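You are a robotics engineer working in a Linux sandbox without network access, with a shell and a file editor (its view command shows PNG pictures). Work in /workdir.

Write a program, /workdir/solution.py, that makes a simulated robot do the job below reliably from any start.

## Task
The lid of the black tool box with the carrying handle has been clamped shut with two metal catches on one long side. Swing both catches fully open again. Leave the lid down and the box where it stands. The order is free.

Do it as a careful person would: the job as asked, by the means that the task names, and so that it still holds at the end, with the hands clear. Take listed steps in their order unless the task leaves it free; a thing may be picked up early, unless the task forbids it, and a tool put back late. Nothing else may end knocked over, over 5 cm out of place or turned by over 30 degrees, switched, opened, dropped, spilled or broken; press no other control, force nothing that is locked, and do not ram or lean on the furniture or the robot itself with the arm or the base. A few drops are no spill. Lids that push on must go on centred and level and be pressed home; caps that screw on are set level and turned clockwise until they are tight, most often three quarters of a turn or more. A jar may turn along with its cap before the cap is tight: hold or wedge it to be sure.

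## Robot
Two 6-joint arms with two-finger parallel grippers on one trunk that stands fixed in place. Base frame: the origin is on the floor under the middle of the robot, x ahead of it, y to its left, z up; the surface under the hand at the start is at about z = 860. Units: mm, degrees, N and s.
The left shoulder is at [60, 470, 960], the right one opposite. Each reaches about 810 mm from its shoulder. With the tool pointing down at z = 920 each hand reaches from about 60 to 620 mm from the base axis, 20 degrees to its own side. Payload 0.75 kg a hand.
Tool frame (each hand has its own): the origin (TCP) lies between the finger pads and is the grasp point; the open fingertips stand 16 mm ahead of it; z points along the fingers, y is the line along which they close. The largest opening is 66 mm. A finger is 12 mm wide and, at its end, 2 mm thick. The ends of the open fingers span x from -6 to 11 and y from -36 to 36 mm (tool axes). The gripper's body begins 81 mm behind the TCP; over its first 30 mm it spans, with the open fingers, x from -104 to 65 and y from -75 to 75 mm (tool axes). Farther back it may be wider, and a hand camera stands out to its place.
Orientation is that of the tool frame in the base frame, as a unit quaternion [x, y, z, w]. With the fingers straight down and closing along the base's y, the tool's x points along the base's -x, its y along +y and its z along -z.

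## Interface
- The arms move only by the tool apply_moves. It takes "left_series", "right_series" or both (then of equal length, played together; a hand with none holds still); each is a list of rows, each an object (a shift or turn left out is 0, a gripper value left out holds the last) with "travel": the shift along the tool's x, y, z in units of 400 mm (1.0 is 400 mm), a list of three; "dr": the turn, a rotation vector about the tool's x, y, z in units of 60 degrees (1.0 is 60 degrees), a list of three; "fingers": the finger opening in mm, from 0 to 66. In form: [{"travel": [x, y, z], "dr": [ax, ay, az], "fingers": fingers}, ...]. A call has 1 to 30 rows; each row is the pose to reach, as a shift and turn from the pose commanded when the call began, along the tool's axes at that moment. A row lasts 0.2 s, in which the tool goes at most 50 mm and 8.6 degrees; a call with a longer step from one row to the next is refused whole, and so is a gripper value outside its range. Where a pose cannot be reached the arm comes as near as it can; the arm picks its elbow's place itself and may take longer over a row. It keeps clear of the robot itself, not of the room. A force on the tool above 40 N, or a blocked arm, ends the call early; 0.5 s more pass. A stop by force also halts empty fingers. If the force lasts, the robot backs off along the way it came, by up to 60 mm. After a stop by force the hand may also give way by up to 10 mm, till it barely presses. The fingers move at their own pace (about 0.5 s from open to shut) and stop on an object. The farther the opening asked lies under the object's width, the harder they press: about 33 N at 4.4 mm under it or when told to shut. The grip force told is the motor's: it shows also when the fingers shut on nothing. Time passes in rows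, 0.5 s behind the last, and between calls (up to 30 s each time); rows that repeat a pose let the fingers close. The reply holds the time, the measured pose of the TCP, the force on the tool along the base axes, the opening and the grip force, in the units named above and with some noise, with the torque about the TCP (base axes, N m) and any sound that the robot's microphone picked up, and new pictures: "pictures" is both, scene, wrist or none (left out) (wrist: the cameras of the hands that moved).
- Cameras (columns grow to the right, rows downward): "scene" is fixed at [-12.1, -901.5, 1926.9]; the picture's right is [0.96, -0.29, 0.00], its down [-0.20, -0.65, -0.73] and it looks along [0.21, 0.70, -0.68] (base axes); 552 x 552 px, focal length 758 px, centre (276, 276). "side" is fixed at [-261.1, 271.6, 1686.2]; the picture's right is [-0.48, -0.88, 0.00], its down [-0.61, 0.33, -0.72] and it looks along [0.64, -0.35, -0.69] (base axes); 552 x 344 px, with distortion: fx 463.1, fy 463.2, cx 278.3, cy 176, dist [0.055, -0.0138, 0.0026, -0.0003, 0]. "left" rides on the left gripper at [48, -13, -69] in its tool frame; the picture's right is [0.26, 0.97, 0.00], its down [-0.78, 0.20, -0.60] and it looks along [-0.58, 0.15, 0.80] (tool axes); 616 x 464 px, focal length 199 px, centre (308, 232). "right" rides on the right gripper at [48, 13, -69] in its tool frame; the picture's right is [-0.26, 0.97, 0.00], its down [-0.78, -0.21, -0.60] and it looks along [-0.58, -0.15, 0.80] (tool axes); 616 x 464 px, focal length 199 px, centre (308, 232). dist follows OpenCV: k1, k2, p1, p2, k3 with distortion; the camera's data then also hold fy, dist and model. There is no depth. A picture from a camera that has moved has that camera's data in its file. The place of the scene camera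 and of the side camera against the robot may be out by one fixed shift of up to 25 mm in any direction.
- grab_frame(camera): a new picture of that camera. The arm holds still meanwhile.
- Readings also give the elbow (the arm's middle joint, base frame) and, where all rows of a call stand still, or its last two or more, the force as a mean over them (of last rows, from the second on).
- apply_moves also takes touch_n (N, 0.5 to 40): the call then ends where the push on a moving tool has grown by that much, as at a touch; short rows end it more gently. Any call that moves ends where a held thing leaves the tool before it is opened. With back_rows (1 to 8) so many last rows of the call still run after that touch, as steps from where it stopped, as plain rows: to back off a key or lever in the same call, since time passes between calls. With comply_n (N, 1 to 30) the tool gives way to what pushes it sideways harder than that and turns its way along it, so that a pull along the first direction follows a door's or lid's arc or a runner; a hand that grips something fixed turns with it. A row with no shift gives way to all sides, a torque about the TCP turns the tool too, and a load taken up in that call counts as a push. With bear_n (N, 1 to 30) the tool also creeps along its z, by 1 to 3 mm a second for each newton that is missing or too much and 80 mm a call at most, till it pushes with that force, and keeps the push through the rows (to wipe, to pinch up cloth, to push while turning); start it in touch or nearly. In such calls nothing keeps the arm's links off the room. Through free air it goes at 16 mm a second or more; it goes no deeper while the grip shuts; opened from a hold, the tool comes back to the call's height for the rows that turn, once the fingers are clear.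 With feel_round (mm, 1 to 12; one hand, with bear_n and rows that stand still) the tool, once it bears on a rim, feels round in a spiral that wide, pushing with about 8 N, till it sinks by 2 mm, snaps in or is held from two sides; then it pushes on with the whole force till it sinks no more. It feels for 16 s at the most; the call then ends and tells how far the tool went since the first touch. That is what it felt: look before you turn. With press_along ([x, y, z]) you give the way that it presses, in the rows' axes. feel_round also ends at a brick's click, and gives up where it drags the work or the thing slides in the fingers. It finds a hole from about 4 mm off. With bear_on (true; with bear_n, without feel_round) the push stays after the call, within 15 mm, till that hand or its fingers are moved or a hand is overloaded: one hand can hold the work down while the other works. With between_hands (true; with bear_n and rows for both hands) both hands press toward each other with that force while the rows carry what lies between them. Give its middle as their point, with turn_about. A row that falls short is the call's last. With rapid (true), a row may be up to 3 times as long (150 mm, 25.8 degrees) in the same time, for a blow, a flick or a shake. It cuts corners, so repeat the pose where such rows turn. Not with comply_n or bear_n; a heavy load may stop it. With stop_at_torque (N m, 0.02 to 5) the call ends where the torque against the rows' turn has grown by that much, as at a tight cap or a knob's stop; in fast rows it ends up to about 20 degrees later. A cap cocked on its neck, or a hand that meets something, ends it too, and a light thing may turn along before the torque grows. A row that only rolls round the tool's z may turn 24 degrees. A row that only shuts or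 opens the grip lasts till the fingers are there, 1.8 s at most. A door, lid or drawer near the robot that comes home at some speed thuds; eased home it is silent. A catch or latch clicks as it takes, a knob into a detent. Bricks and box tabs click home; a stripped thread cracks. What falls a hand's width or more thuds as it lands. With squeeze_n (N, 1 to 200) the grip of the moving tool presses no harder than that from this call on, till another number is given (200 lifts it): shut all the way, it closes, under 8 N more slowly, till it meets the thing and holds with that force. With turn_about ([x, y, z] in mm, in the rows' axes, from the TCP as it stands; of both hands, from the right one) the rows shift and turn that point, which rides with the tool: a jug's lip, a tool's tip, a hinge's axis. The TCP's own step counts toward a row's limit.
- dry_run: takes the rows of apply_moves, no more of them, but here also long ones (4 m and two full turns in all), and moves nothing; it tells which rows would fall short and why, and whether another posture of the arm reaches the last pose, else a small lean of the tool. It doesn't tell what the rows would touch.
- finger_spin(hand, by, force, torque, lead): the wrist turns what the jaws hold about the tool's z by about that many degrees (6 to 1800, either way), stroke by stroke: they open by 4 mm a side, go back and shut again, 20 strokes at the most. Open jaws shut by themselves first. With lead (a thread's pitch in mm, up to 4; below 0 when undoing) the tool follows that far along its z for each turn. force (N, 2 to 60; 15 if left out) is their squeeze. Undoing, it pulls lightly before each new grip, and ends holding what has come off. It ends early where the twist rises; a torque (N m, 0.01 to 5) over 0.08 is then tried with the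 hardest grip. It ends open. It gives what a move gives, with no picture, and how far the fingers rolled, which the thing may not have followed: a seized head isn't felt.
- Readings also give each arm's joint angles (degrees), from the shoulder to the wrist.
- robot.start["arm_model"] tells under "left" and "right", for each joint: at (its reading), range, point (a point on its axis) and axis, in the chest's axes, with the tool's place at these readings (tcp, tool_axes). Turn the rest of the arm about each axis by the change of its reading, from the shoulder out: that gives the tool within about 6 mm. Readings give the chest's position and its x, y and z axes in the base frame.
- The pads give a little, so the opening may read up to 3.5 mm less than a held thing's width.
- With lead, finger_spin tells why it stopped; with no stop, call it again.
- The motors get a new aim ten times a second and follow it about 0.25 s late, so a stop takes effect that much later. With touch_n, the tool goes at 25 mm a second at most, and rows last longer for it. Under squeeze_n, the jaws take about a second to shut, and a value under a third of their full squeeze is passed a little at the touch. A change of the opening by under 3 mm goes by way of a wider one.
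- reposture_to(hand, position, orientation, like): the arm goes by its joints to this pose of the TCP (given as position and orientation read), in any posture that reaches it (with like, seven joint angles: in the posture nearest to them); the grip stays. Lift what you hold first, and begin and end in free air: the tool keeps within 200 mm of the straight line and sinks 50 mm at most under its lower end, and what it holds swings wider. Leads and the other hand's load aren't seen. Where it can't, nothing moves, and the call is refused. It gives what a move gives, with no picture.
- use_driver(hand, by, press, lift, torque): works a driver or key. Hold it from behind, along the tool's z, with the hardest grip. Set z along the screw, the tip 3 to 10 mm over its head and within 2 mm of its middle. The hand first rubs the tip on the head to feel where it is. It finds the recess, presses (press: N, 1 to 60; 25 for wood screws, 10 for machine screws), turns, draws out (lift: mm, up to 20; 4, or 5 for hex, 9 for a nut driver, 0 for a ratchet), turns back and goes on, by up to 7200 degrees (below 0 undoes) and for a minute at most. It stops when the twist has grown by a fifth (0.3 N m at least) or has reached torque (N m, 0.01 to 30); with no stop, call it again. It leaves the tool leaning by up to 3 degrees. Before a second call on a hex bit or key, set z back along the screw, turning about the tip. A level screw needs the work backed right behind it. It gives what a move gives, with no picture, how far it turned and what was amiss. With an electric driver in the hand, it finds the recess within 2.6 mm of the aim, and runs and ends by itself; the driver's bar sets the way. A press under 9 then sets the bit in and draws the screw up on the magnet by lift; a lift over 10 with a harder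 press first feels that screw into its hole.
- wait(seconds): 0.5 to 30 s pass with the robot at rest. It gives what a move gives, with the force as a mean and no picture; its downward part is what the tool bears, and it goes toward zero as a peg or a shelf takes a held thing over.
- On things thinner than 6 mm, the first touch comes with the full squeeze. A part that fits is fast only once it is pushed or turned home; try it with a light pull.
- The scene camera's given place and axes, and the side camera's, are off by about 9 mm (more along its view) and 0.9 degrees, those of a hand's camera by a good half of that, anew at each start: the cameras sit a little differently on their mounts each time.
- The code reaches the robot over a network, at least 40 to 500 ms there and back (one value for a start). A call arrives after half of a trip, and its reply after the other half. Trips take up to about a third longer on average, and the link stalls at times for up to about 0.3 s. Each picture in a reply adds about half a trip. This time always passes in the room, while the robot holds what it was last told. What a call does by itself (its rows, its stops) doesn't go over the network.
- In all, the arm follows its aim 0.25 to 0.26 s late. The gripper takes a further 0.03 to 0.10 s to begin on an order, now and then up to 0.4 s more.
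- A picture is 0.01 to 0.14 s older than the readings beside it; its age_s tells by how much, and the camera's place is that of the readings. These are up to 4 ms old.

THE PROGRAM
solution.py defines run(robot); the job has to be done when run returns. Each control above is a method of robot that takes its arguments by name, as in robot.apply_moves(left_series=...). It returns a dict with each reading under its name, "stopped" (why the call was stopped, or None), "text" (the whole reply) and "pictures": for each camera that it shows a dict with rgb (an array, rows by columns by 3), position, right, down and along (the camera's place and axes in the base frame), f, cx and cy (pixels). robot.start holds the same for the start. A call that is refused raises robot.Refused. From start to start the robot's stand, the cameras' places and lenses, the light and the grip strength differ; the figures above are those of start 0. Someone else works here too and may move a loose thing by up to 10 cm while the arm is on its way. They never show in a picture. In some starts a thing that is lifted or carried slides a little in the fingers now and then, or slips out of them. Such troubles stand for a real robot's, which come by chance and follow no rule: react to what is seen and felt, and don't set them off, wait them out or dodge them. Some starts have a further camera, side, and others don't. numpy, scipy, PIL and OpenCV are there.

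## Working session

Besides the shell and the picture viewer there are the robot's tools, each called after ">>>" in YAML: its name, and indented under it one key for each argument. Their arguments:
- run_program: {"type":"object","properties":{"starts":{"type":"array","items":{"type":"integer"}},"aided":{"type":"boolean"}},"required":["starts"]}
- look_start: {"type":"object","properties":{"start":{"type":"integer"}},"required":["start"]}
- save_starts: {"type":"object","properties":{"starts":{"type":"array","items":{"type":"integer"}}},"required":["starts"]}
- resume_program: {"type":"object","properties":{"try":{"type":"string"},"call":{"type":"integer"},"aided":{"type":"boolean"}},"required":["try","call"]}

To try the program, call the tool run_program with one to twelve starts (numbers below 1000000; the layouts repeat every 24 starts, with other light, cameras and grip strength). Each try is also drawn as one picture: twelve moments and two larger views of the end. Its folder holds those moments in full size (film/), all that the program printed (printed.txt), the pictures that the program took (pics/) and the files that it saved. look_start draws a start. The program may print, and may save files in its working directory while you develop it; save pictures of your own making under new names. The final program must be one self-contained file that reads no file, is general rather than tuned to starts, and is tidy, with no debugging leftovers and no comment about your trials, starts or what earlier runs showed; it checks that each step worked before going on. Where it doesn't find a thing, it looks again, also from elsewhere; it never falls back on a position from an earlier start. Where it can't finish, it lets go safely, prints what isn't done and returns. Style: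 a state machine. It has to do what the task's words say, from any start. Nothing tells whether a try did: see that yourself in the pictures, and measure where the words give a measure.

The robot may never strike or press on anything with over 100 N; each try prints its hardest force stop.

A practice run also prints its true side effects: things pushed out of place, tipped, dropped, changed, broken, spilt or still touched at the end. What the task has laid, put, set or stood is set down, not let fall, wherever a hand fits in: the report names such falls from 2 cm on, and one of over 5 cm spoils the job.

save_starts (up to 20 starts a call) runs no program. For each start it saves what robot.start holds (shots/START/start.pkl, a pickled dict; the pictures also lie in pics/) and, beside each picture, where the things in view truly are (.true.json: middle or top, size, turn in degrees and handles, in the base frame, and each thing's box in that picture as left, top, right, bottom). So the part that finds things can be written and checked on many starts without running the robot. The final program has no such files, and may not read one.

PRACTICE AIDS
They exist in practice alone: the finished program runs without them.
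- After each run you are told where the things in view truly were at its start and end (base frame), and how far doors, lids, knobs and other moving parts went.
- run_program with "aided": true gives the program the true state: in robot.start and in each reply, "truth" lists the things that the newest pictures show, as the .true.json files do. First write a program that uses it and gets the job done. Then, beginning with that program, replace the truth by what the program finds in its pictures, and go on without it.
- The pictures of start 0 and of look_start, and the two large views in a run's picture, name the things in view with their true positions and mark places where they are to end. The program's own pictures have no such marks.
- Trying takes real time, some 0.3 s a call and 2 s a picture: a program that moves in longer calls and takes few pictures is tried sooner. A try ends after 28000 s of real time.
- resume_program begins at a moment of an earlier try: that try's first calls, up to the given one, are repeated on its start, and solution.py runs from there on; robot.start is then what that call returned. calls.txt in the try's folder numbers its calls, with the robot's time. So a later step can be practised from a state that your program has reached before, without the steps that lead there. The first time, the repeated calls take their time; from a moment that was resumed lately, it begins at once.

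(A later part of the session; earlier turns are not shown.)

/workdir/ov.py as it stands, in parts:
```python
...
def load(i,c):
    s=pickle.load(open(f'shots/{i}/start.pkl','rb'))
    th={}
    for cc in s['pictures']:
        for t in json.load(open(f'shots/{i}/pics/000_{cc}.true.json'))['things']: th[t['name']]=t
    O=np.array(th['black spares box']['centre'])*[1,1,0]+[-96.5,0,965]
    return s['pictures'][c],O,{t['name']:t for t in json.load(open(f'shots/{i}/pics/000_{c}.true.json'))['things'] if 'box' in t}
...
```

View /workdir/v/z.jpg

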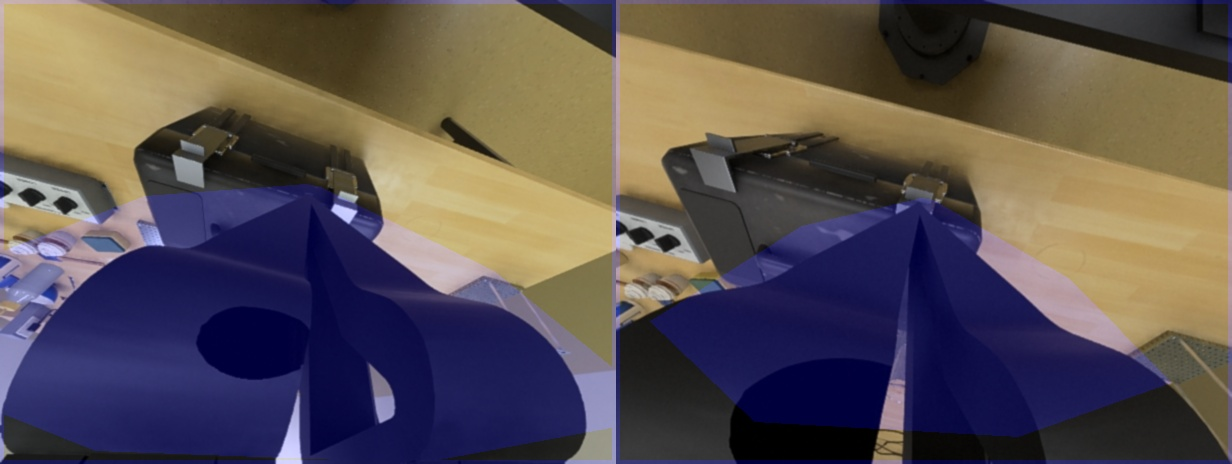

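```bash
cd /workdir && ls . dev runs && cat build.sh && cat dev/p0_head.py dev/p1_vision.py
```

```text
.:
ba.py
build.sh
dev
fing.py
fz.py
geo.py
geo2.py
kin.py
mont.py
ov.py
pics
pr.sh
runs
shots
showlog.py
solution.py
start0
summary.py
v
zoom.py

dev:
ba.pkl
base.py
fing.pkl
geo.pkl
p0_head.py
p1_vision.py
p2_arm.py
p3_job.py
p4_dev.py
t_mask.py
t_search.py
vt.py

runs:
003_start1
004_start6
005_start6
#!/bin/bash
cd /workdir; cat dev/p0_head.py dev/p1_vision.py > solution.py; echo >> solution.py; cat dev/p2_arm.py dev/p3_job.py "$@" >> solution.py; python3 -c "import solution"
"""Swing both catches of the black tool box fully open.

A wire model of the box is fitted to the edges in the pictures. The nearer
hand sets its shut fingertips behind the flap of a catch, just clear of the
lid, and draws the catch round its hinge down to its stop. A picture then
tells the catch's angle; a catch that is not fully open is taken again.

Box frame: the origin lies midway between the two catch hinges, x points into
the box, y runs along the hinges, z is up. Units: mm, degrees, N.
"""
import itertools
from dataclasses import dataclass, replace
from enum import Enum, auto

import cv2
import numpy as np
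from scipy.ndimage import map_coordinates
from scipy.optimize import least_squares
from scipy.spatial.transform import Rotation

# ------------------------------------------------------------------ the box
TABLE_Z = 860.0
HINGE_HEIGHT = 105.0
BODY_MIDDLE = 96.5
# Rounded rings round the body and the lid: z, half depth, half length, radius.
BODY_RINGS = ((-105.0, 82.4, 141.8, 13.9), (18.5, 88.4, 150.0, 13.1),
              (56.0, 85.5, 148.0, 15.0), (62.0, 84.0, 146.5, 15.0),
              (66.0, 79.0, 141.5, 12.0))
CATCH_Y = (84.0, -84.0)
CATCH_NAMES = ("left catch", "right catch")
FULLY_OPEN = 110.0
# Blocks (lowest and highest corner), measured from the middle of a hinge.
LEVER = np.array([[-1.3, -14.3, 0.0], [1.3, 14.3, 76.3]])
FLAP = np.array([[-1.3, -14.3, 73.8], [29.3, 14.3, 76.3]])
TAB = np.array([[-11.9, -11.9, 62.0], [-1.3, 11.9, 64.5]])
HINGE_PLATE = np.array([[4.2, -22.0, -10.3], [8.0, 22.0, 17.0]])
BODY_CORE = np.array([[12.0, -143.0, -100.0], [181.0, 143.0, 62.0]])

# ----------------------------------------------------------------- the hands
# Outline of one finger as its camera sees it: tool x, y from the pad, tool z.
FINGER_EDGES = np.array([[[-10.1, 1.1, -25.0], [-0.7, 0.0, 16.0]],
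                         [[-0.7, 0.0, 16.0], [9.2, 0.0, 16.0]],
                         [[9.2, 1.0, 16.0], [15.5, 8.8, -10.0]]])
# Points whose hull, with their mirror images, covers the shut fingers.
FINGER_BULK = np.array([[10.5, 3.0, 18.0], [20.0, 14.0, -18.0], [25.0, 30.0, -35.0],
                        [25.0, 36.0, -55.0], [-22.0, 36.0, -55.0], [-2.0, 3.0, 18.0]])
# The corner of the shut fingertips that draws the catch, in the tool frame.
TIP = np.array([9.2, 0.0, 16.0])

BODY, PLATES = -2, -1   # part numbers of edges; the catches have 0 and 1


def turn(axis, degrees):
    return Rotation.from_euler(axis, degrees, degrees=True).as_matrix()


def turn_by(vector):
    return Rotation.from_rotvec(vector, degrees=True).as_matrix()


def turn_vector(matrix):
    return Rotation.from_matrix(matrix).as_rotvec(degrees=True)


def unit(vectors):
    return vectors / np.maximum(np.linalg.norm(vectors, axis=-1, keepdims=True), 1e-9)


@dataclass
class Box:
    """Pose of the box, the angles of its catches, and how well a picture bears them out."""
    origin: np.ndarray
    axes: np.ndarray
    angles: np.ndarray
    evidence: float = 0.0
    body_match: float = 0.0
    catch_match: tuple = (0.0, 0.0)

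    @property
    def yaw(self):
        return np.degrees(np.arctan2(-self.axes[0, 1], self.axes[1, 1]))

    def to_base(self, points):
        return np.asarray(points) @ self.axes.T + self.origin

    def from_base(self, points):
        return (np.asarray(points) - self.origin) @ self.axes


class View:
    """One picture with its camera, and the edges in it."""
    DIRECTIONS = 16

    def __init__(self, picture, eye=None, axes=None):
        rgb = np.ascontiguousarray(picture["rgb"])
        self.focal = np.array([picture["f"], picture.get("fy", picture["f"])], float)
        self.centre = np.array([picture["cx"], picture["cy"]]) - 0.5
        if picture.get("dist") is not None:
            lens = np.vstack([np.c_[np.diag(self.focal), self.centre], [0, 0, 1]])
            rgb = cv2.undistort(rgb, lens, np.asarray(picture["dist"], float))
        self.eye = np.array(picture["position"], float) if eye is None else eye
        self.axes = camera_axes(picture) if axes is None else axes
        self.rgb = cv2.GaussianBlur(rgb.astype(np.float32), (0, 0), 0.7)
        self.dim = 0.15 * float(np.percentile(self.rgb, 90)) + 2.0
        self.free = np.zeros(rgb.shape[:2], np.uint8)
        self.free[4:-4, 4:-4] = 1
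        self._maps = {}

    def project(self, points):
        seen = (points - self.eye) @ self.axes
        return seen[..., :2] / np.maximum(seen[..., 2:], 1.0) * self.focal + self.centre

    def edges(self, points, tangents):
        """Pixels, normals and pixels per millimetre of short pieces of edge."""
        pixels = self.project(points)
        run = self.project(points + tangents) - pixels
        return pixels, unit(run[..., ::-1] * [1, -1]), np.linalg.norm(run, axis=-1)

    def hide(self, points):
        """Ignore what lies behind the convex hull of these points."""
        hull = cv2.convexHull(np.round(self.project(points)).astype(np.int32))
        cv2.fillConvexPoly(self.free, hull, 0)

    def _cells(self, pixels):
        cells = np.clip(pixels + 0.5, 0, np.array(self.free.shape[::-1]) - 1).astype(np.intp)
        return cells[..., 1], cells[..., 0]

    def shows(self, pixels):
        return self.free[self._cells(pixels)] > 0

    def _edge_maps(self, reach):
        """For each direction, the nearness of [any edge, an edge from black to bright]."""
        if reach not in self._maps:
            level = np.log(self.rgb + self.dim)
            slope = np.stack([cv2.Sobel(level, -1, 1, 0), cv2.Sobel(level, -1, 0, 1)], -1) / 8
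            size = np.linalg.norm(slope, axis=-1) + 1e-6
            near = cv2.getStructuringElement(cv2.MORPH_ELLIPSE, (reach | 1, reach | 1))
            maps = np.zeros((2, self.DIRECTIONS) + self.free.shape, np.float32)
            for k in range(self.DIRECTIONS):
                angle = 2 * np.pi * k / self.DIRECTIONS
                rise = slope @ np.float32([np.cos(angle), np.sin(angle)])
                aligned = np.clip((abs(rise) / size - 0.88) / 0.08, 0, 1)
                kinds = ((np.clip((abs(rise) - 0.012) / 0.035, 0, 1) * aligned).max(-1),
                         np.clip((rise[..., 0] - 0.02) / 0.06, 0, 1) * aligned[..., 0])
                for kind, found in enumerate(kinds):
                    found = cv2.GaussianBlur(found * self.free, (0, 0), 0.6)
                    maps[kind, k] = cv2.GaussianBlur(cv2.dilate(found, near), (0, 0), 0.3 + reach / 2)
            self._maps[reach] = maps
        return self._maps[reach]

    def match(self, pixels, normals, outline, reach=0):
        """0 to 1: is there such an edge within about `reach` pixels?"""
        direction = np.arctan2(normals[..., 1], normals[..., 0]) / (2 * np.pi)
        direction = np.round(direction * self.DIRECTIONS).astype(np.intp) % self.DIRECTIONS
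        return self._edge_maps(reach)[(outline.astype(np.intp), direction, *self._cells(pixels))]

    def nearest_edges(self, pixels, normals, outline, reach):
        """The likeliest edge across each pixel, and its strength from 0 to 1."""
        offsets = np.arange(-reach - 1.5, reach + 1.6, 0.5)
        lines = pixels[:, None] + offsets[:, None] * normals[:, None]
        colours = np.stack([map_coordinates(self.rgb[..., c], [lines[..., 1], lines[..., 0]],
                                            order=1, mode="nearest") for c in range(3)], -1)
        rise = (colours[:, 4:] - colours[:, :-4]) / 2
        rise = np.where(outline[:, None], rise[..., 0], np.sqrt((rise ** 2).mean(-1)))
        before, peak, after = rise[:, :-2], rise[:, 1:-1], rise[:, 2:]
        contrast = peak / (colours[:, 3:-3].mean(-1) + self.dim)
        strength = np.tanh(np.maximum(contrast - 0.012, 0) / np.where(outline, 0.12, 0.06)[:, None])
        strength *= (peak >= before) & (peak > after)
        offsets = offsets[3:-3]
        best = np.arange(len(pixels)), (strength * np.exp(-0.5 * (offsets / reach) ** 2)).argmax(1)
        bend = np.maximum(2 * peak[best] - before[best] - after[best], 1e-6)
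        offset = offsets[best[1]] + np.clip(0.25 * (after[best] - before[best]) / bend, -0.5, 0.5)
        found = pixels + offset[:, None] * normals
        return found, strength[best] * self.shows(found)


def camera_axes(picture):
    return Rotation.from_matrix(np.array([picture[k] for k in ("right", "down", "along")]).T).as_matrix()


# ---------------------------------------------------------- the wire model
def body_points():
    points = []
    for z, depth, length, radius in BODY_RINGS:
        for quarter, (sx, sy) in enumerate(((1, 1), (-1, 1), (-1, -1), (1, -1))):
            for angle in np.radians(np.linspace(0, 90, 6) + 90 * quarter):
                points.append([BODY_MIDDLE + sx * (depth - radius) + radius * np.cos(angle),
                               sy * (length - radius) + radius * np.sin(angle), z])
    return np.array(points)


def catch_lines():
    (front, _, foot), (back, half, top) = LEVER
    under, end = FLAP[0, 2], FLAP[1, 0]
    profile = [(front, foot), (front, top), (end, top), (end, under), (back, under), (back, foot)]
    lines = [[[x, -half, z], [x, half, z]] for x, z in profile[1:4]]
    for (x0, z0), (x1, z1) in zip(profile, profile[1:]):
        lines += [[[x0, y, z0], [x1, y, z1]] for y in (-half, half)]
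    (out, _, low), (root, half, high) = TAB
    for z in (low, high):
        lines.append([[out, -half, z], [out, half, z]])
        lines += [[[out, y, z], [root, y, z]] for y in (-half, half)]
    return np.array(lines)


def plate_lines():
    (x, _, low), (_, half, high) = HINGE_PLATE
    corners = [[x, -half, high], [x, -half, low], [x, half, low], [x, half, high]]
    return np.array(list(zip(corners, corners[1:])))


def pieces(lines, spacing):
    """Cut lines into short pieces: their middles, directions and lengths."""
    runs = lines[:, 1] - lines[:, 0]
    lengths = np.linalg.norm(runs, axis=1)
    counts = np.maximum(np.round(lengths / spacing), 1).astype(int)
    line = np.repeat(np.arange(len(lines)), counts)
    share = np.concatenate([(np.arange(n) + 0.5) / n for n in counts])
    return lines[line, 0] + runs[line] * share[:, None], unit(runs)[line], (lengths / counts)[line]


BODY_POINTS = body_points()
CATCH_PIECES = pieces(catch_lines(), 3.0)
PLATE_PIECES = pieces(plate_lines(), 5.0)


def behind(block, eye, points):
    """Which points does the block hide from the eye?"""
    rays = points - eye
    crossings = (block + [[0.15], [-0.15]] - eye)[:, None] / np.where(abs(rays) < 1e-9, 1e-9, rays)
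    enter, leave = crossings.min(0).max(1), crossings.max(0).min(1)
    return (enter < leave) & (enter < 1) & (leave > 0)


def swing(catch, angle):
    """Turn and shift that take a catch's own points into the box frame."""
    return turn("y", -angle), np.array([0.0, CATCH_Y[catch], 0.0])


class Wires:
    """The pieces of edge that can be seen of a box from one place, in the box frame."""

    def __init__(self, box, eye):
        eye = box.from_base(eye)
        rays = BODY_POINTS - eye
        ground = rays[:, :2] / np.maximum(-rays[:, 2:], 1.0)
        rim = BODY_POINTS[cv2.convexHull(np.float32(ground), clockwise=True, returnPoints=False)[:, 0]]
        groups = [(*pieces(np.stack([rim, np.roll(rim, -1, 0)], 1), 6.0), BODY)]
        blocks = [(BODY_CORE, np.eye(3), np.zeros(3))]
        for catch, angle in enumerate(box.angles):
            for (points, tangents, lengths), solids, by, part in (
                    (CATCH_PIECES, (LEVER, FLAP, TAB), angle, catch),
                    (PLATE_PIECES, (HINGE_PLATE,), 0.0, PLATES)):
                axes, hinge = swing(catch, by)
                groups.append((points @ axes.T + hinge, tangents @ axes.T, lengths, part))
                blocks += [(solid, axes, hinge) for solid in solids]
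        points, tangents, lengths = (np.concatenate([g[k] for g in groups]) for k in range(3))
        parts = np.concatenate([np.full(len(g[0]), g[3]) for g in groups])
        seen = np.ones(len(points), bool)
        for block, axes, origin in blocks:
            hidden = behind(block, (eye - origin) @ axes, (points - origin) @ axes)
            seen &= ~hidden | ((parts == BODY) & (block is BODY_CORE))
        self.points, self.tangents = points[seen], tangents[seen]
        self.lengths, self.parts = lengths[seen], parts[seen]
        self.outline = self.parts == BODY

    def in_view(self, view, box):
        """Pixels, normals and shown lengths (pixels) of the pieces."""
        pixels, normals, scale = view.edges(box.to_base(self.points), self.tangents @ box.axes.T)
        return pixels, normals, np.minimum(scale, 2.0) * self.lengths * view.shows(pixels)


# --------------------------------------------------------------- the fitting
CHANCE_MATCH = 0.35   # edges that match less than this count against a fit


def rate(view, box):
    """The box with the measures of how well the picture bears it out."""
    wires = Wires(box, view.eye)
    pixels, normals, lengths = wires.in_view(view, box)
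    match = view.match(pixels, normals, wires.outline)

    def share(part, least):
        shown = lengths * (wires.parts == part)
        return float(match @ shown / max(shown.sum(), least))

    return replace(box, evidence=float((match - CHANCE_MATCH) @ lengths),
                   body_match=share(BODY, 150), catch_match=(share(0, 60), share(1, 60)))


def fit_box(view, box, prior, slack, reaches):
    """Draw the model onto the nearest edges; slack is the prior's error in height and tilt."""
    height, tilt = slack
    stiffness = np.array([60, 60, height, tilt, tilt, 15, 3, 3], float) ** -2
    for reach in reaches:
        wires = Wires(box, view.eye)
        pixels, normals, lengths = wires.in_view(view, box)
        found, strength = view.nearest_edges(pixels, normals, wires.outline, reach)
        errors = ((found - pixels) * normals).sum(1)
        points = box.to_base(wires.points)
        motions = list(np.eye(3)) + [np.radians(np.cross(axis, points - box.origin)) for axis in np.eye(3)]
        opening = np.radians(np.cross(-box.axes[:, 1], points - box.origin))
        motions += [opening * (wires.parts == catch)[:, None] for catch in range(2)]
        slopes = np.array([((view.project(points + 0.01 * m) - pixels) * normals).sum(1) / 0.01
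                           for m in motions])
        scale = view.focal[0] / np.linalg.norm(points - view.eye, axis=1)
        variance = (reach / 4) ** 2 + (np.where(wires.parts < 0, 0.6, 0.1) * scale) ** 2
        weights = strength * np.minimum(lengths / 6, 1) / variance / (1 + errors ** 2 / (4 * variance)) ** 2
        pull = np.r_[prior.origin - box.origin, turn_vector(prior.axes @ box.axes.T), 0, 0]
        step = np.linalg.solve((slopes * weights) @ slopes.T + np.diag(stiffness),
                               slopes @ (weights * errors) + stiffness * pull)
        box = Box(box.origin + step[:3], turn_by(step[3:6]) @ box.axes,
                  np.clip(box.angles + step[6:] * (box.angles > 0), 0, FULLY_OPEN + 5))
    return rate(view, box)


def candidates(view, guesses, spread, step, yaws, reach, count):
    """The best distinct poses among level shifts and turns of the guesses."""
    line = np.arange(-spread, spread + 0.1, step)
    shifts = np.array([[x, y, 0.0] for x in line for y in line])
    found = []
    for guess, yaw in itertools.product(guesses, yaws):
        box = replace(guess, axes=turn("z", yaw) @ guess.axes)
        wires = Wires(box, view.eye)
        few = slice(None, None, 3)
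        pixels, normals, scale = view.edges(box.to_base(wires.points[few]) + shifts[:, None],
                                            wires.tangents[few] @ box.axes.T)
        lengths = np.minimum(scale, 2.0) * wires.lengths[few] * view.shows(pixels)
        lengths *= np.where(wires.outline[few], 1.0, 0.4)
        scores = ((view.match(pixels, normals, wires.outline[few], reach) - CHANCE_MATCH) * lengths).sum(1)
        found += [(scores[k], replace(box, origin=box.origin + shifts[k])) for k in np.argsort(-scores)[:12]]
    chosen = []
    for _, box in sorted(found, key=lambda item: -item[0]):
        if all(np.linalg.norm(box.origin - other.origin) + 2 * abs(box.yaw - other.yaw) > 2.5 * step
               for other in chosen):
            chosen.append(box)
            if len(chosen) == count:
                break
    return chosen


def search_table(view):
    """Look for the box, with its catches shut, anywhere on the table before the robot."""
    places = [np.array([x, y, TABLE_Z + HINGE_HEIGHT]) for x in range(270, 631, 120) for y in range(-420, 421, 120)]
    guesses = [Box(place, np.eye(3), np.zeros(2)) for place in places]
    fits = [fit_box(view, box, box, (15, 1.5), (8, 5, 3, 2))
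            for box in candidates(view, guesses, 56, 8, range(-42, 43, 6), 6, 10)]
    return max(fits, key=lambda box: box.evidence)


def read_angles(view, box):
    """Try every angle of each catch and keep the one that the picture shows."""
    for catch in range(2):
        trials = [rate(view, replace(box, angles=np.where(np.arange(2) == catch, angle, box.angles)))
                  for angle in np.arange(0, FULLY_OPEN + 3, 2.0)]
        box = max(trials, key=lambda trial: trial.evidence)
    return box


def fit_mount(picture, eye, axes, opening):
    """Place and axes of a hand's camera in the tool frame, from the open fingers; None if unsure."""
    view = View(picture, eye, axes)
    finger = FINGER_EDGES + [0, opening / 2, 0]
    lines = np.concatenate([finger, finger[:, ::-1] * [1, -1, 1]])
    share = np.linspace(0.15, 0.85, 10)[:, None]
    points = np.concatenate([a + (b - a) * share for a, b in lines])
    tangents = np.repeat(unit(lines[:, 1] - lines[:, 0]), len(share), axis=0)
    outline = np.ones(len(points), bool)

    def moved(error):
        return (points - eye - error[:3]) @ turn_by(error[3:]) + eye

    shifts = np.array(list(itertools.product(np.arange(-16, 16.1, 1.6), repeat=3)))
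    pixels, normals, _ = view.edges(points - shifts[:, None], tangents)
    error = np.r_[shifts[view.match(pixels, normals, outline, 3).sum(1).argmax()], 0, 0, 0]
    for reach in (6, 4, 2):
        pixels, normals, _ = view.edges(moved(error), tangents)
        found, strength = view.nearest_edges(pixels, normals, outline, reach)

        def misfit(trial):
            return np.r_[((view.project(moved(trial)) - found) * normals).sum(1) * strength / 0.5,
                         trial[:3] / 5, trial[3:] / 0.4]

        error = least_squares(misfit, error, loss="soft_l1").x
    good = (abs(misfit(error)[:-6]) < 2) & (strength > 0.5)
    if good.reshape(len(lines), -1).mean(1).min() < 0.6:
        return None
    return eye + error[:3], turn_by(error[3:]) @ axes
```

```bash
cd /workdir && cat dev/p2_arm.py dev/p3_job.py dev/p4_dev.py dev/vt.py
```

```text
# ------------------------------------------------------------------ the arms
ROW_TRAVEL, ROW_TURN, MOST_ROWS = 400.0, 60.0, 30
TOOL_DOWN = np.diag([-1.0, 1.0, -1.0])
JOINT_PLAY = np.array([0.25, 0.95, 0.55, 0.1, 0.3, 0.25])   # first guess of each joint's lag
JOINT_MARGIN = np.array([5.0, 5.0, 28.0, 5.0, 7.0, 5.0])    # kept from the joints' ends in planning
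WIDE_OPEN, SHUT = 66, 0
FAST, SLOW = 28.0, 5.0   # mm a row


class Trouble(Exception):
    """A move could not be made, or was stopped."""


class Chain:
    """Kinematics of one arm in the base frame."""

    def __init__(self, start, side):
        model = start["arm_model"][side]
        chest, chest_axes = np.array(start["chest position"]), np.array(start["chest axes"])
        self.joints = [k for k, axis in enumerate(model["axis"]) if np.any(axis)]
        self.zero = np.array(model["at"])[self.joints]
        self.low, self.high = np.array(model["range"])[self.joints].T
        self.points = np.array(model["point"])[self.joints] @ chest_axes + chest
        self.axes = unit(np.array(model["axis"])[self.joints] @ chest_axes)
        self.tcp = np.array(model["tcp"]) @ chest_axes + chest
        self.tool = Rotation.from_matrix((np.array(model["tool_axes"]) @ chest_axes).T).as_matrix()

    def forward(self, angles):
        """Place and axes of the tool, and their rates by the joints."""
        axes, shift, lines = np.eye(3), np.zeros(3), []
        for joint, axis, point in zip(turn_by(self.axes * (angles - self.zero)[:, None]), self.axes, self.points):
            lines.append((axes @ axis, axes @ point + shift))
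            shift, axes = shift + axes @ (point - joint @ point), axes @ joint
        place = axes @ self.tcp + shift
        return place, axes @ self.tool, np.array([np.r_[np.cross(a, place - p), a] for a, p in lines]).T

    def inverse(self, place, axes, angles, margin=1.0):
        """Joint angles near the given ones for this tool pose; None if it is out of reach."""
        weight = np.repeat([1.0, 200.0], 3)
        for _ in range(40):
            at, at_axes, rates = self.forward(angles)
            miss = weight * np.r_[place - at, np.radians(turn_vector(axes @ at_axes.T))]
            if np.linalg.norm(miss) < 0.02:
                return angles
            rates = rates * weight[:, None]
            step = np.degrees(np.linalg.solve(rates.T @ rates + 25 * np.eye(6), rates.T @ miss))
            angles = np.clip(angles + step * min(1, 20 / abs(step).max()), self.low + margin, self.high - margin)
        return None


class Arm:
    """One arm with its hand and camera. Poses are (place of the TIP, tool axes)."""

    def __init__(self, robot, side):
        self.robot, self.side, self.reading = robot, side, robot.start
        self.chain = Chain(robot.start, side)
        self.shoulder = self.chain.points[1]
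        self.outward = np.sign(self.shoulder[1])
        self.command = self.tcp, self.axes
        self.lag = np.array([JOINT_PLAY, -JOINT_PLAY])   # going backward, going forward
        picture = robot.start["pictures"].get(side) or robot.grab_frame(camera=side)["pictures"][side]
        self.given_mount = (picture["position"] - self.tcp) @ self.axes, self.axes.T @ camera_axes(picture)
        self.mount = None

    def read(self, name):
        return np.array(self.reading[f"{self.side}_{name}"], float)

    @property
    def tcp(self):
        return self.read("position")

    @property
    def axes(self):
        return Rotation.from_quat(self.read("orientation")).as_matrix()

    @property
    def tip(self):
        return self.tcp + self.axes @ TIP

    @property
    def angles(self):
        return self.read("joint angles")[self.chain.joints]

    def reaches(self, tip, axes):
        return self.chain.inverse(tip - axes @ TIP, axes, self.angles, JOINT_MARGIN) is not None

    def view(self):
        """The hand camera's picture of the last move, taken with the fingers shut."""
        eye, axes = self.mount
        view = View(self.reading["pictures"][self.side], self.tcp + self.axes @ eye, self.axes @ axes)
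        view.hide(np.concatenate([FINGER_BULK, FINGER_BULK * [1, -1, 1]]) @ self.axes.T + self.tcp)
        return view

    def move(self, poses, pace=FAST, fingers=None, picture=False):
        """Go through the poses in straight lines, each joint's aim leading by its lag."""
        path = self._joint_path(poses, pace)
        aims, ways = self._aims(path)
        aims += aims[-1:] * (2 if fingers is not None else 1)
        for first in range(0, len(aims), MOST_ROWS):
            last = first + MOST_ROWS >= len(aims)
            self._play(aims[first:first + MOST_ROWS], fingers, picture and last)
        return aims[-1], ways

    def move_freely(self, poses, **options):
        """A move that touches nothing, and so shows how far the joints lag."""
        aim, ways = self.move(poses, **options)
        for joint in np.flatnonzero(abs(ways) > 0.8):
            self.lag[int(ways[joint] > 0), joint] = np.clip((self.angles - aim)[joint], -2.5, 2.5)

    def _joint_path(self, poses, pace):
        path = [self.chain.inverse(self.tcp, self.axes, self.angles, -5.0)]
        for (tip0, axes0), (tip1, axes1) in zip([(self.tip, self.axes), *poses], poses):
            twist = turn_vector(axes1 @ axes0.T)
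            steps = int(np.ceil(max(np.linalg.norm(tip1 - tip0) / pace, np.linalg.norm(twist) / 4, 1)))
            for share in np.arange(1, steps + 1) / steps:
                axes = turn_by(share * twist) @ axes0
                path.append(self.chain.inverse(tip0 + share * (tip1 - tip0) - axes @ TIP, axes, path[-1]))
                if path[-1] is None:
                    raise Trouble(f"the {self.side} hand's way is out of reach")
        return path

    def _aims(self, path):
        """Joint aims that make the joints follow the path, and each joint's last run one way."""
        held = self.chain.inverse(*self.command, path[0], -5.0)
        lead = np.zeros(6) if held is None else held - path[0]
        aims, ways = [], np.zeros(6)
        for here, there in zip(path, path[1:]):
            step = there - here
            ways = np.where(ways * step < 0, step, ways + step)
            lead = np.where(abs(ways) > 0.05, -np.where(ways > 0, self.lag[1], self.lag[0]), lead)
            if not aims:
                aims.append(here + lead)
            aims.append(there + lead)
        return [np.clip(aim, self.chain.low + 1, self.chain.high - 1) for aim in aims], ways

    def _play(self, aims, fingers, picture):
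        place, axes = self.command
        poses = [self.chain.forward(aim)[:2] for aim in aims]
        rows = [{"travel": ((to - place) @ axes / ROW_TRAVEL).tolist(),
                 "dr": (turn_vector(axes.T @ to_axes) / ROW_TURN).tolist()} for to, to_axes in poses]
        if fingers is not None:
            rows = [{**row, "fingers": fingers} for row in rows]
        self.reading = self.robot.apply_moves(**{f"{self.side}_series": rows},
                                              pictures="wrist" if picture else "none")
        self.command = poses[-1]
        if self.reading["stopped"] or np.linalg.norm(self.tcp - poses[-1][0]) > 35:
            self.command = self.tcp, self.axes
            raise Trouble(self.reading["stopped"] or f"the {self.side} hand fell short")


# ------------------------------------------------------------------- the job
REST = np.array([290.0, 1140.0])            # x and z of a waiting tip, before its shoulder
LOOKOUT = np.array([-70.0, 70.0, 170.0])    # from a hinge; y is toward the arm's own side
LOOKOUT_LEAN = 18.0
CLEAR_HEIGHT = 125.0                        # over the hinges: above the carrying handle
HOVER = 22.0                                # over the place where the tip goes in
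# The tip's way round a hinge: bearing from upright, radius, forward lean of the tool.
ARC = np.array([[-27.0, 79.5, 5.0], [-21.0, 77.0, 5.0], [10.0, 76.0, 7.0],
                [80.0, 61.0, 22.0], [113.0, 58.0, 25.0]])
FLAP_LEAD = 27.0                            # the tip goes in this many degrees behind the catch's angle
OPEN_ENOUGH = 106.0
MOST_STROKES, MOST_SETBACKS = 5, 8


class State(Enum):
    PARK = auto()
    FIND = auto()
    CHOOSE = auto()
    INSPECT = auto()
    ALIGN = auto()
    SWING = auto()
    WITHDRAW = auto()
    FINISH = auto()
    END = auto()


def arc_point(bearing):
    radius = np.interp(bearing, ARC[:, 0], ARC[:, 1])
    return turn("y", -bearing) @ [0, 0, radius]


def arc_lean(bearing):
    return np.interp(bearing, ARC[:, 0], ARC[:, 2])


class Job:
    def __init__(self, robot):
        self.robot = robot
        self.arms = [Arm(robot, side) for side in ("left", "right")]
        self.arm = None       # the arm at work
        self.catch = None     # the catch in hand
        self.box = None       # level pose of the box, in terms of the working arm's readings
        self.skew = {arm: np.eye(3) for arm in self.arms}   # how each hand's camera turns what it sees
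        self.opened = [False, False]
        self.strokes = [0, 0]
        self.setbacks = 0

    def run(self):
        steps = {State.PARK: self.park, State.FIND: self.find, State.CHOOSE: self.choose,
                 State.INSPECT: self.inspect, State.ALIGN: self.align, State.SWING: self.swing,
                 State.WITHDRAW: self.withdraw, State.FINISH: self.finish}
        state = State.PARK
        while state is not State.END:
            state = steps[state]()

    # ---- helpers
    def rest(self, arm, **options):
        arm.move_freely([(np.array([REST[0], arm.shoulder[1], REST[1]]), TOOL_DOWN)], **options)

    def pose(self, point, lean, roll):
        """Tip at a point given from the catch's hinge; the tool leans forward and, by roll, inward."""
        lean += max(roll - 28, 0)
        axes = self.box.axes @ turn("x", -self.arm.outward * min(roll, 28)) @ turn("y", -lean) @ TOOL_DOWN
        return self.box.to_base(point + [0, CATCH_Y[self.catch], 0]), axes

    def least_roll(self, point, lean):
        for roll in range(8, 57, 4):
            if self.arm.reaches(*self.pose(point, lean, roll)):
                return roll
        raise Trouble(f"the {CATCH_NAMES[self.catch]} is out of reach")

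    def expected(self):
        """The box as the working hand's camera should see it now."""
        skew, tip = self.skew[self.arm], self.arm.tip
        return Box(tip + skew @ (self.box.origin - tip), skew @ self.box.axes, self.box.angles)

    def adopt(self, seen):
        axes, tip = turn("z", seen.yaw), self.arm.tip
        self.skew[self.arm] = seen.axes @ axes.T
        self.box = Box(tip - axes @ seen.from_base(tip), axes, seen.angles)

    def tip_from_hinge(self):
        return self.box.from_base(self.arm.tip) - [0, CATCH_Y[self.catch], 0]

    def track(self):
        view, guess = self.arm.view(), self.expected()
        fits = [fit_box(view, box, guess, (10, 2.5), (10, 6, 4, 2, 2))
                for box in candidates(view, [guess], 15, 3, (-4, 0, 4), 6, 4)]
        seen = max(fits, key=lambda box: box.evidence)
        self.adopt(seen)
        return seen.catch_match[self.catch] > 0.35

    # ---- states
    def park(self):
        for arm in self.arms:
            self.rest(arm, fingers=WIDE_OPEN, picture=True)
            arm.mount = fit_mount(arm.reading["pictures"][arm.side], *arm.given_mount, arm.read("gripper_width"))
        return State.FIND

    def find(self):
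        self.box = search_table(View(self.robot.grab_frame(camera="scene")["pictures"]["scene"]))
        self.box = Box(np.r_[self.box.origin[:2], TABLE_Z + HINGE_HEIGHT], turn("z", self.box.yaw), np.zeros(2))
        return State.CHOOSE

    def choose(self):
        left = [catch for catch in range(2) if not self.opened[catch] and self.strokes[catch] < MOST_STROKES]
        if not left:
            return State.FINISH
        self.catch = left[0]
        hinge = self.box.to_base([0, CATCH_Y[self.catch], 0])
        arm = min(self.arms, key=lambda arm: np.linalg.norm(hinge - arm.shoulder))
        if self.arm not in (None, arm):
            self.rest(self.arm)
        self.arm = arm
        return State.INSPECT

    def inspect(self):
        point = LOOKOUT * [1, self.arm.outward, 1]
        self.arm.move_freely([self.pose(point, LOOKOUT_LEAN, max(self.least_roll(point, LOOKOUT_LEAN), 16))],
                             fingers=SHUT, picture=True)
        view, guess = self.arm.view(), self.expected()
        fits = [fit_box(view, box, guess, (15, 4), (16, 10, 6, 4, 2))
                for box in candidates(view, [guess], 130, 10, range(-24, 25, 6), 12, 6)]
        seen = read_angles(view, max(fits, key=lambda box: box.evidence))
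        seen = fit_box(view, seen, guess, (15, 4), (3, 2, 2))
        self.adopt(seen)
        if seen.body_match < 0.4:
            return State.FINISH
        self.opened[self.catch] = seen.angles[self.catch] >= OPEN_ENOUGH
        if self.opened[self.catch] or self.strokes[self.catch] >= MOST_STROKES:
            return State.CHOOSE
        return State.ALIGN

    def align(self):
        self.bearing = self.box.angles[self.catch] - FLAP_LEAD
        entry, lean = arc_point(self.bearing), arc_lean(self.bearing)
        above = np.array([entry[0], 0, CLEAR_HEIGHT])
        hover = entry + [0, 0, HOVER]
        self.roll = self.least_roll(above, lean)
        self.arm.move_freely([self.pose(above, lean, self.roll)], picture=True)
        if not self.track():
            return State.FINISH
        self.arm.move_freely([self.pose(hover, lean, self.roll)], pace=2 * SLOW, picture=True)
        if not self.track():
            return State.FINISH
        for _ in range(3):
            self.arm.move([self.pose(entry, lean, self.roll)], pace=SLOW, picture=True)
            if not self.track():
                return State.FINISH
            if np.all(abs(self.tip_from_hinge() - entry) < [4, 5, 1.5]):
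                break
        return State.SWING

    def swing(self):
        self.strokes[self.catch] += 1
        end = ARC[-1, 0]
        last_roll = self.least_roll(arc_point(end), arc_lean(end))
        bearings = np.linspace(self.bearing, end, int((end - self.bearing) / 5.2) + 2)[1:]
        self.arm.move([self.pose(arc_point(b), arc_lean(b), np.interp(b, (20, 100), (self.roll, last_roll)))
                       for b in bearings], pace=2 * SLOW)
        self.box.angles[self.catch] = FULLY_OPEN
        return State.WITHDRAW

    def withdraw(self):
        rise = CLEAR_HEIGHT - self.tip_from_hinge()[2]
        self.arm.move_freely([(self.arm.tip + [0, 0, min(rise, 80)], self.arm.axes)], pace=3 * SLOW)
        return State.INSPECT

    def finish(self):
        return State.END


def run(robot):
    Job(robot).run()


# ======================================================= development logging
import pickle, time
np.set_printoptions(precision=1, suppress=True, linewidth=200)
LOG = []
class Spy:
    def __init__(s, robot): s.r = robot; s.start = robot.start; s.Refused = robot.Refused; s.last = robot.start; LOG.append(dict(tag='start', r=dict(robot.start)))
    def __getattr__(s, name):
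        def call(**kw):
            r = getattr(s.r, name)(**kw); s.last = r
            LOG.append(dict(tag=STATE[0], r=dict(r), kw=kw))
            for l in r['text'].split('\n'):
                if not l.startswith(('t:', 'left_', 'right_', 'chest', 'left joints', 'right joints', 'stops so far')): print('   !', l)
            return r
        return call
STATE = ['']
def truth(r):
    T = {t['name']: t for t in r.get('truth', [])}
    if 'black spares box' not in T: return None
    b = T['black spares box']; A = turn('z', b['yaw'] + 90)
    if all(n in T for n in CATCH_NAMES):
        p = [np.array(T[n]['pivot']) for n in CATCH_NAMES]; d = p[0] - p[1]
        return Box((p[0] + p[1]) / 2, turn('z', np.degrees(np.arctan2(-d[0], d[1]))), np.array([T[n]['now'] for n in CATCH_NAMES]))
    return Box(np.array(b['centre']) + A @ [-96.5, 0, 44], A, np.array([T[n]['now'] if n in T else np.nan for n in CATCH_NAMES]))
def wrap_state(name):
    f = getattr(Job, name)
    def g(self):
        STATE[0] = name; print('==', name, self.catch, self.arm and self.arm.side, 't', self.robot.last['t'])
        return f(self)
    setattr(Job, name, g)
for s_ in State:
    if s_ is not State.END: wrap_state(s_.name.lower())
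_move = Arm.move
def move(self, poses, **kw):
    out = _move(self, poses, **kw); tb = truth(self.reading)
    LOG[-1].update(side=self.side, want=poses[-1], aim=out)
    print('  move err', self.tip - poses[-1][0], 'F', self.read('ft_force'), 'q', self.angles.round(0), 'true', tb and (tb.origin, round(float(tb.yaw), 1), tb.angles))
    return out
Arm.move = move
_adopt = Job.adopt
def adopt(self, seen, *a):
    _adopt(self, seen, *a); tb = truth(self.arm.reading)
    LOG[-1].update(seen=dict(seen.__dict__, angles=seen.angles.copy()), mount=self.arm.mount, catch=self.catch, side=self.arm.side)
    print('  SEEN tip', self.tip_from_hinge(), 'origin', self.box.origin - (tb.origin if tb else 0), 'rot', turn_vector(seen.axes @ (tb.axes.T if tb else np.eye(3))), 'yaw %.1f' % self.box.yaw, 'ang', seen.angles, 'ev %.0f m %.2f %.2f %.2f' % (seen.evidence, seen.body_match, *seen.catch_match))
Job.adopt = adopt
_fm = fit_mount
def fit_mount(picture, eye, axes, opening):
    m = _fm(picture, eye, axes, opening); print('  mount', m and (m[0] - eye, turn_vector(m[1] @ axes.T))); return m
_run = run
def run(robot):
    try: _run(Spy(robot))
    finally: pickle.dump(LOG, open('log.pkl', 'wb'))
import sys,pickle,json,time,os
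exec(open('/workdir/dev/p0_head.py').read()+open('/workdir/dev/p1_vision.py').read())
sys.path.insert(0,'/workdir')
from mont import mont
np.set_printoptions(precision=1,suppress=True,linewidth=200)
def draw(view,box,size=600,crop=True,label=''):
    w=Wires(box,view.eye); px,n,l=w.in_view(view,box); ok=l>0
    H,W=view.free.shape
    lo,hi=(np.maximum(px[ok].min(0)-25,0).astype(int),np.minimum(px[ok].max(0)+25,[W,H]).astype(int)) if crop and ok.any() else (np.zeros(2,int),np.array([W,H]))
    if not isinstance(crop,bool):
        k=ok&(w.parts==crop[0]); c=(px[k].min(0)+px[k].max(0))/2; r=max(px[k].max(0)-px[k].min(0))/2+15; lo=np.maximum(c-r,0).astype(int); hi=np.minimum(c+r,[W,H]).astype(int)
    S=size/max(hi-lo); rgb=255*(view.rgb/255)**.7; rgb[view.free==0]+=[0,0,40]
    im=cv2.resize(np.clip(rgb,0,255).astype(np.uint8)[lo[1]:hi[1],lo[0]:hi[0],::-1],None,fx=S,fy=S,interpolation=cv2.INTER_CUBIC)
    m=view.match(px,n,w.outline)
    for p,mm in zip(px[ok],m[ok]): cv2.circle(im,tuple(np.round((p-lo+.5)*S-.5).astype(int)),1,(0,255,0) if mm>.5 else (0,0,255),-1)
    cv2.putText(im,label,(5,20),0,.6,(255,0,255),2)
    return im
def true_box(things):
    T={t['name']:t for t in things}; b=T['black spares box']; A=turn('z',b['yaw']+90)
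    return Box(np.array(b['centre'])+A@[-96.5,0,44],A,np.array([T[n]['now'] if n in T else np.nan for n in CATCH_NAMES]))
def start(i):
    s=pickle.load(open(f'/workdir/shots/{i}/start.pkl','rb')); th=[]
    for c in s['pictures']: th+=json.load(open(f'/workdir/shots/{i}/pics/000_{c}.true.json'))['things']
    return s,true_box(th)
```

```bash
cd /workdir && cat dev/t_mask.py mont.py showlog.py pr.sh; python3 -c "
import json
print(json.dumps(json.load(open('shots/0/pics/000_scene.true.json')))[:3500])"
```

```text
from vt import *
ims=[]
for i in range(24):
    s,tb=start(i); out=str(i)
    for h in ('right','left'):
        R=Rotation.from_quat(s[h+'_orientation']).as_matrix(); p=s['pictures'][h]; e=(p['position']-s[h+'_position'])@R; a=R.T@camera_axes(p)
        m=fit_mount(p,e,a,s[h+'_gripper_width']); out+=f" | {m and (m[0]-e,turn_vector(m[1]@a.T))}"
    print(out.replace('array',''))
for run,k,d in (('003_start1',1,[-4,3,8]),('004_start6',1,[4,1,2])):
    r=pickle.load(open(f'../runs/{run}/log.pkl','rb'))[k]['r']; h='left'
    R=Rotation.from_quat(r[h+'_orientation']).as_matrix(); p=r['pictures'][h]; e=(p['position']-r[h+'_position'])@R; a=R.T@camera_axes(p); print(e)
    v=View(p,e+d,a); v.hide(np.concatenate([FINGER_BULK, FINGER_BULK * [1, -1, 1]])); im=v.rgb.copy(); im[v.free==0]+=[0,0,60]; ims.append(np.clip(im,0,255).astype(np.uint8)[...,::-1])
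cv2.imwrite('../v/z.jpg',mont(ims,2))
for e in pickle.load(open(f'../runs/003_start1/log.pkl','rb')):
    r=e['r']
    if 'left' in (r.get('pictures') or {}):
        R=Rotation.from_quat(r[h+'_orientation']).as_matrix(); p=r['pictures'][h]; print((p['position']-r[h+'_position'])@R,end='')
import pickle,numpy as np,sys,cv2
def mont(ims,cols):
    h=max(i.shape[0] for i in ims); w=max(i.shape[1] for i in ims)
    rows=(len(ims)+cols-1)//cols
    M=np.zeros((rows*h,cols*w,3),np.uint8)
    for k,i in enumerate(ims):
        M[k//cols*h:k//cols*h+i.shape[0],k%cols*w:k%cols*w+i.shape[1]]=i
    return M
if __name__=='__main__':
  for cam in ['scene','side','left']:
    for part in (0,1):
        ims=[]
        for i in range(part*12,part*12+12):
            s=pickle.load(open(f'shots/{i}/start.pkl','rb'))
            im=s['pictures'][cam]['rgb'][:,:,::-1].copy()
            cv2.putText(im,str(i),(5,25),0,1,(0,0,255),2)
            ims.append(im)
        cv2.imwrite(f'v/m_{cam}{part}.jpg',mont(ims,4))
import pickle,sys,cv2,numpy as np
from mont import mont
L=pickle.load(open(sys.argv[1]+'/log.pkl','rb'))
cams=sys.argv[2].split(',') if len(sys.argv)>2 else ['left','right']
ims=[]
for k,e in enumerate(L):
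    for c,p in (e['r'].get('pictures') or {}).items():
        if c in cams:
            im=p['rgb'][:,:,::-1].copy(); im=(255*(im/255.)**0.7).astype(np.uint8)
            cv2.putText(im,f"{k} {e['tag']}",(5,25),0,0.8,(0,0,255),2); ims.append(im)
M=mont(ims,4)
sc=float(sys.argv[3]) if len(sys.argv)>3 else 0.8
cv2.imwrite('v/log.jpg',cv2.resize(M,None,fx=sc,fy=sc,interpolation=cv2.INTER_AREA))
#!/bin/bash
grep -v '^   ! stopped' $1/printed.txt | sed 's/stop None {}//; s/  */ /g' | awk '/^ \[/{print l $0; l=""; next} /^ !/{l=l $0; next} {if(l!="")print l; l=$0} END{if(l!="")print l}' | sed 's/\.0\([],)]\)/\1/g' | cut -c1-${2:-230}
{"time_s": 0.0, "things": [{"name": "left catch", "centre": [356.0, 184.0, 1012.0], "handles": [[345.0, 184.0, 1029.0]], "moves": "turns", "axis": [0.0, -1.0, 0.0], "pivot": [353.0, 184.0, 965.0], "now": -0.0, "shut_open": [0.0, 110.0], "box": [272, 196, 296, 241]}, {"name": "right catch", "centre": [356.0, 16.0, 1012.0], "handles": [[345.0, 16.0, 1029.0]], "moves": "turns", "axis": [0.0, -1.0, 0.0], "pivot": [353.0, 16.0, 965.0], "now": -0.0, "shut_open": [0.0, 110.0], "box": [300, 251, 327, 298]}, {"name": "black spares box lid", "centre": [449.0, 100.0, 1026.0], "handles": [[358.0, 100.0, 990.0]], "moves": "turns", "axis": [0.0, 1.0, 0.0], "pivot": [541.0, 100.0, 984.0], "now": -0.0, "shut_open": [0.0, 105.0], "box": [276, 172, 417, 305]}, {"name": "black spares box", "centre": [450.0, 100.0, 921.0], "size": [300.0, 178.0, 123.0], "yaw": -90.0, "tilt": 0, "foot_top_z": [860.0, 983.0], "box": [276, 213, 415, 344]}, {"name": "belt speed switch", "centre": [647.0, -451.0, 920.0], "handles": [[647.0, -451.0, 928.0]], "moves": "turns", "axis": [0.0, 0.0, -1.0], "pivot": [647.0, -451.0, 911.0], "now": -45.0, "shut_open": [-45.0, 45.0]}, {"name": "lower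 belt switch", "centre": [647.0, -390.0, 920.0], "handles": [[647.0, -390.0, 928.0]], "moves": "turns", "axis": [0.0, 0.0, -1.0], "pivot": [647.0, -390.0, 911.0], "now": 0.0, "shut_open": [-50.0, 50.0]}, {"name": "upper belt switch", "centre": [647.0, -329.0, 920.0], "handles": [[647.0, -329.0, 928.0]], "moves": "turns", "axis": [0.0, 0.0, -1.0], "pivot": [647.0, -329.0, 911.0], "now": 0.0, "shut_open": [-50.0, 50.0], "box": [537, 405, 552, 424]}]}
```

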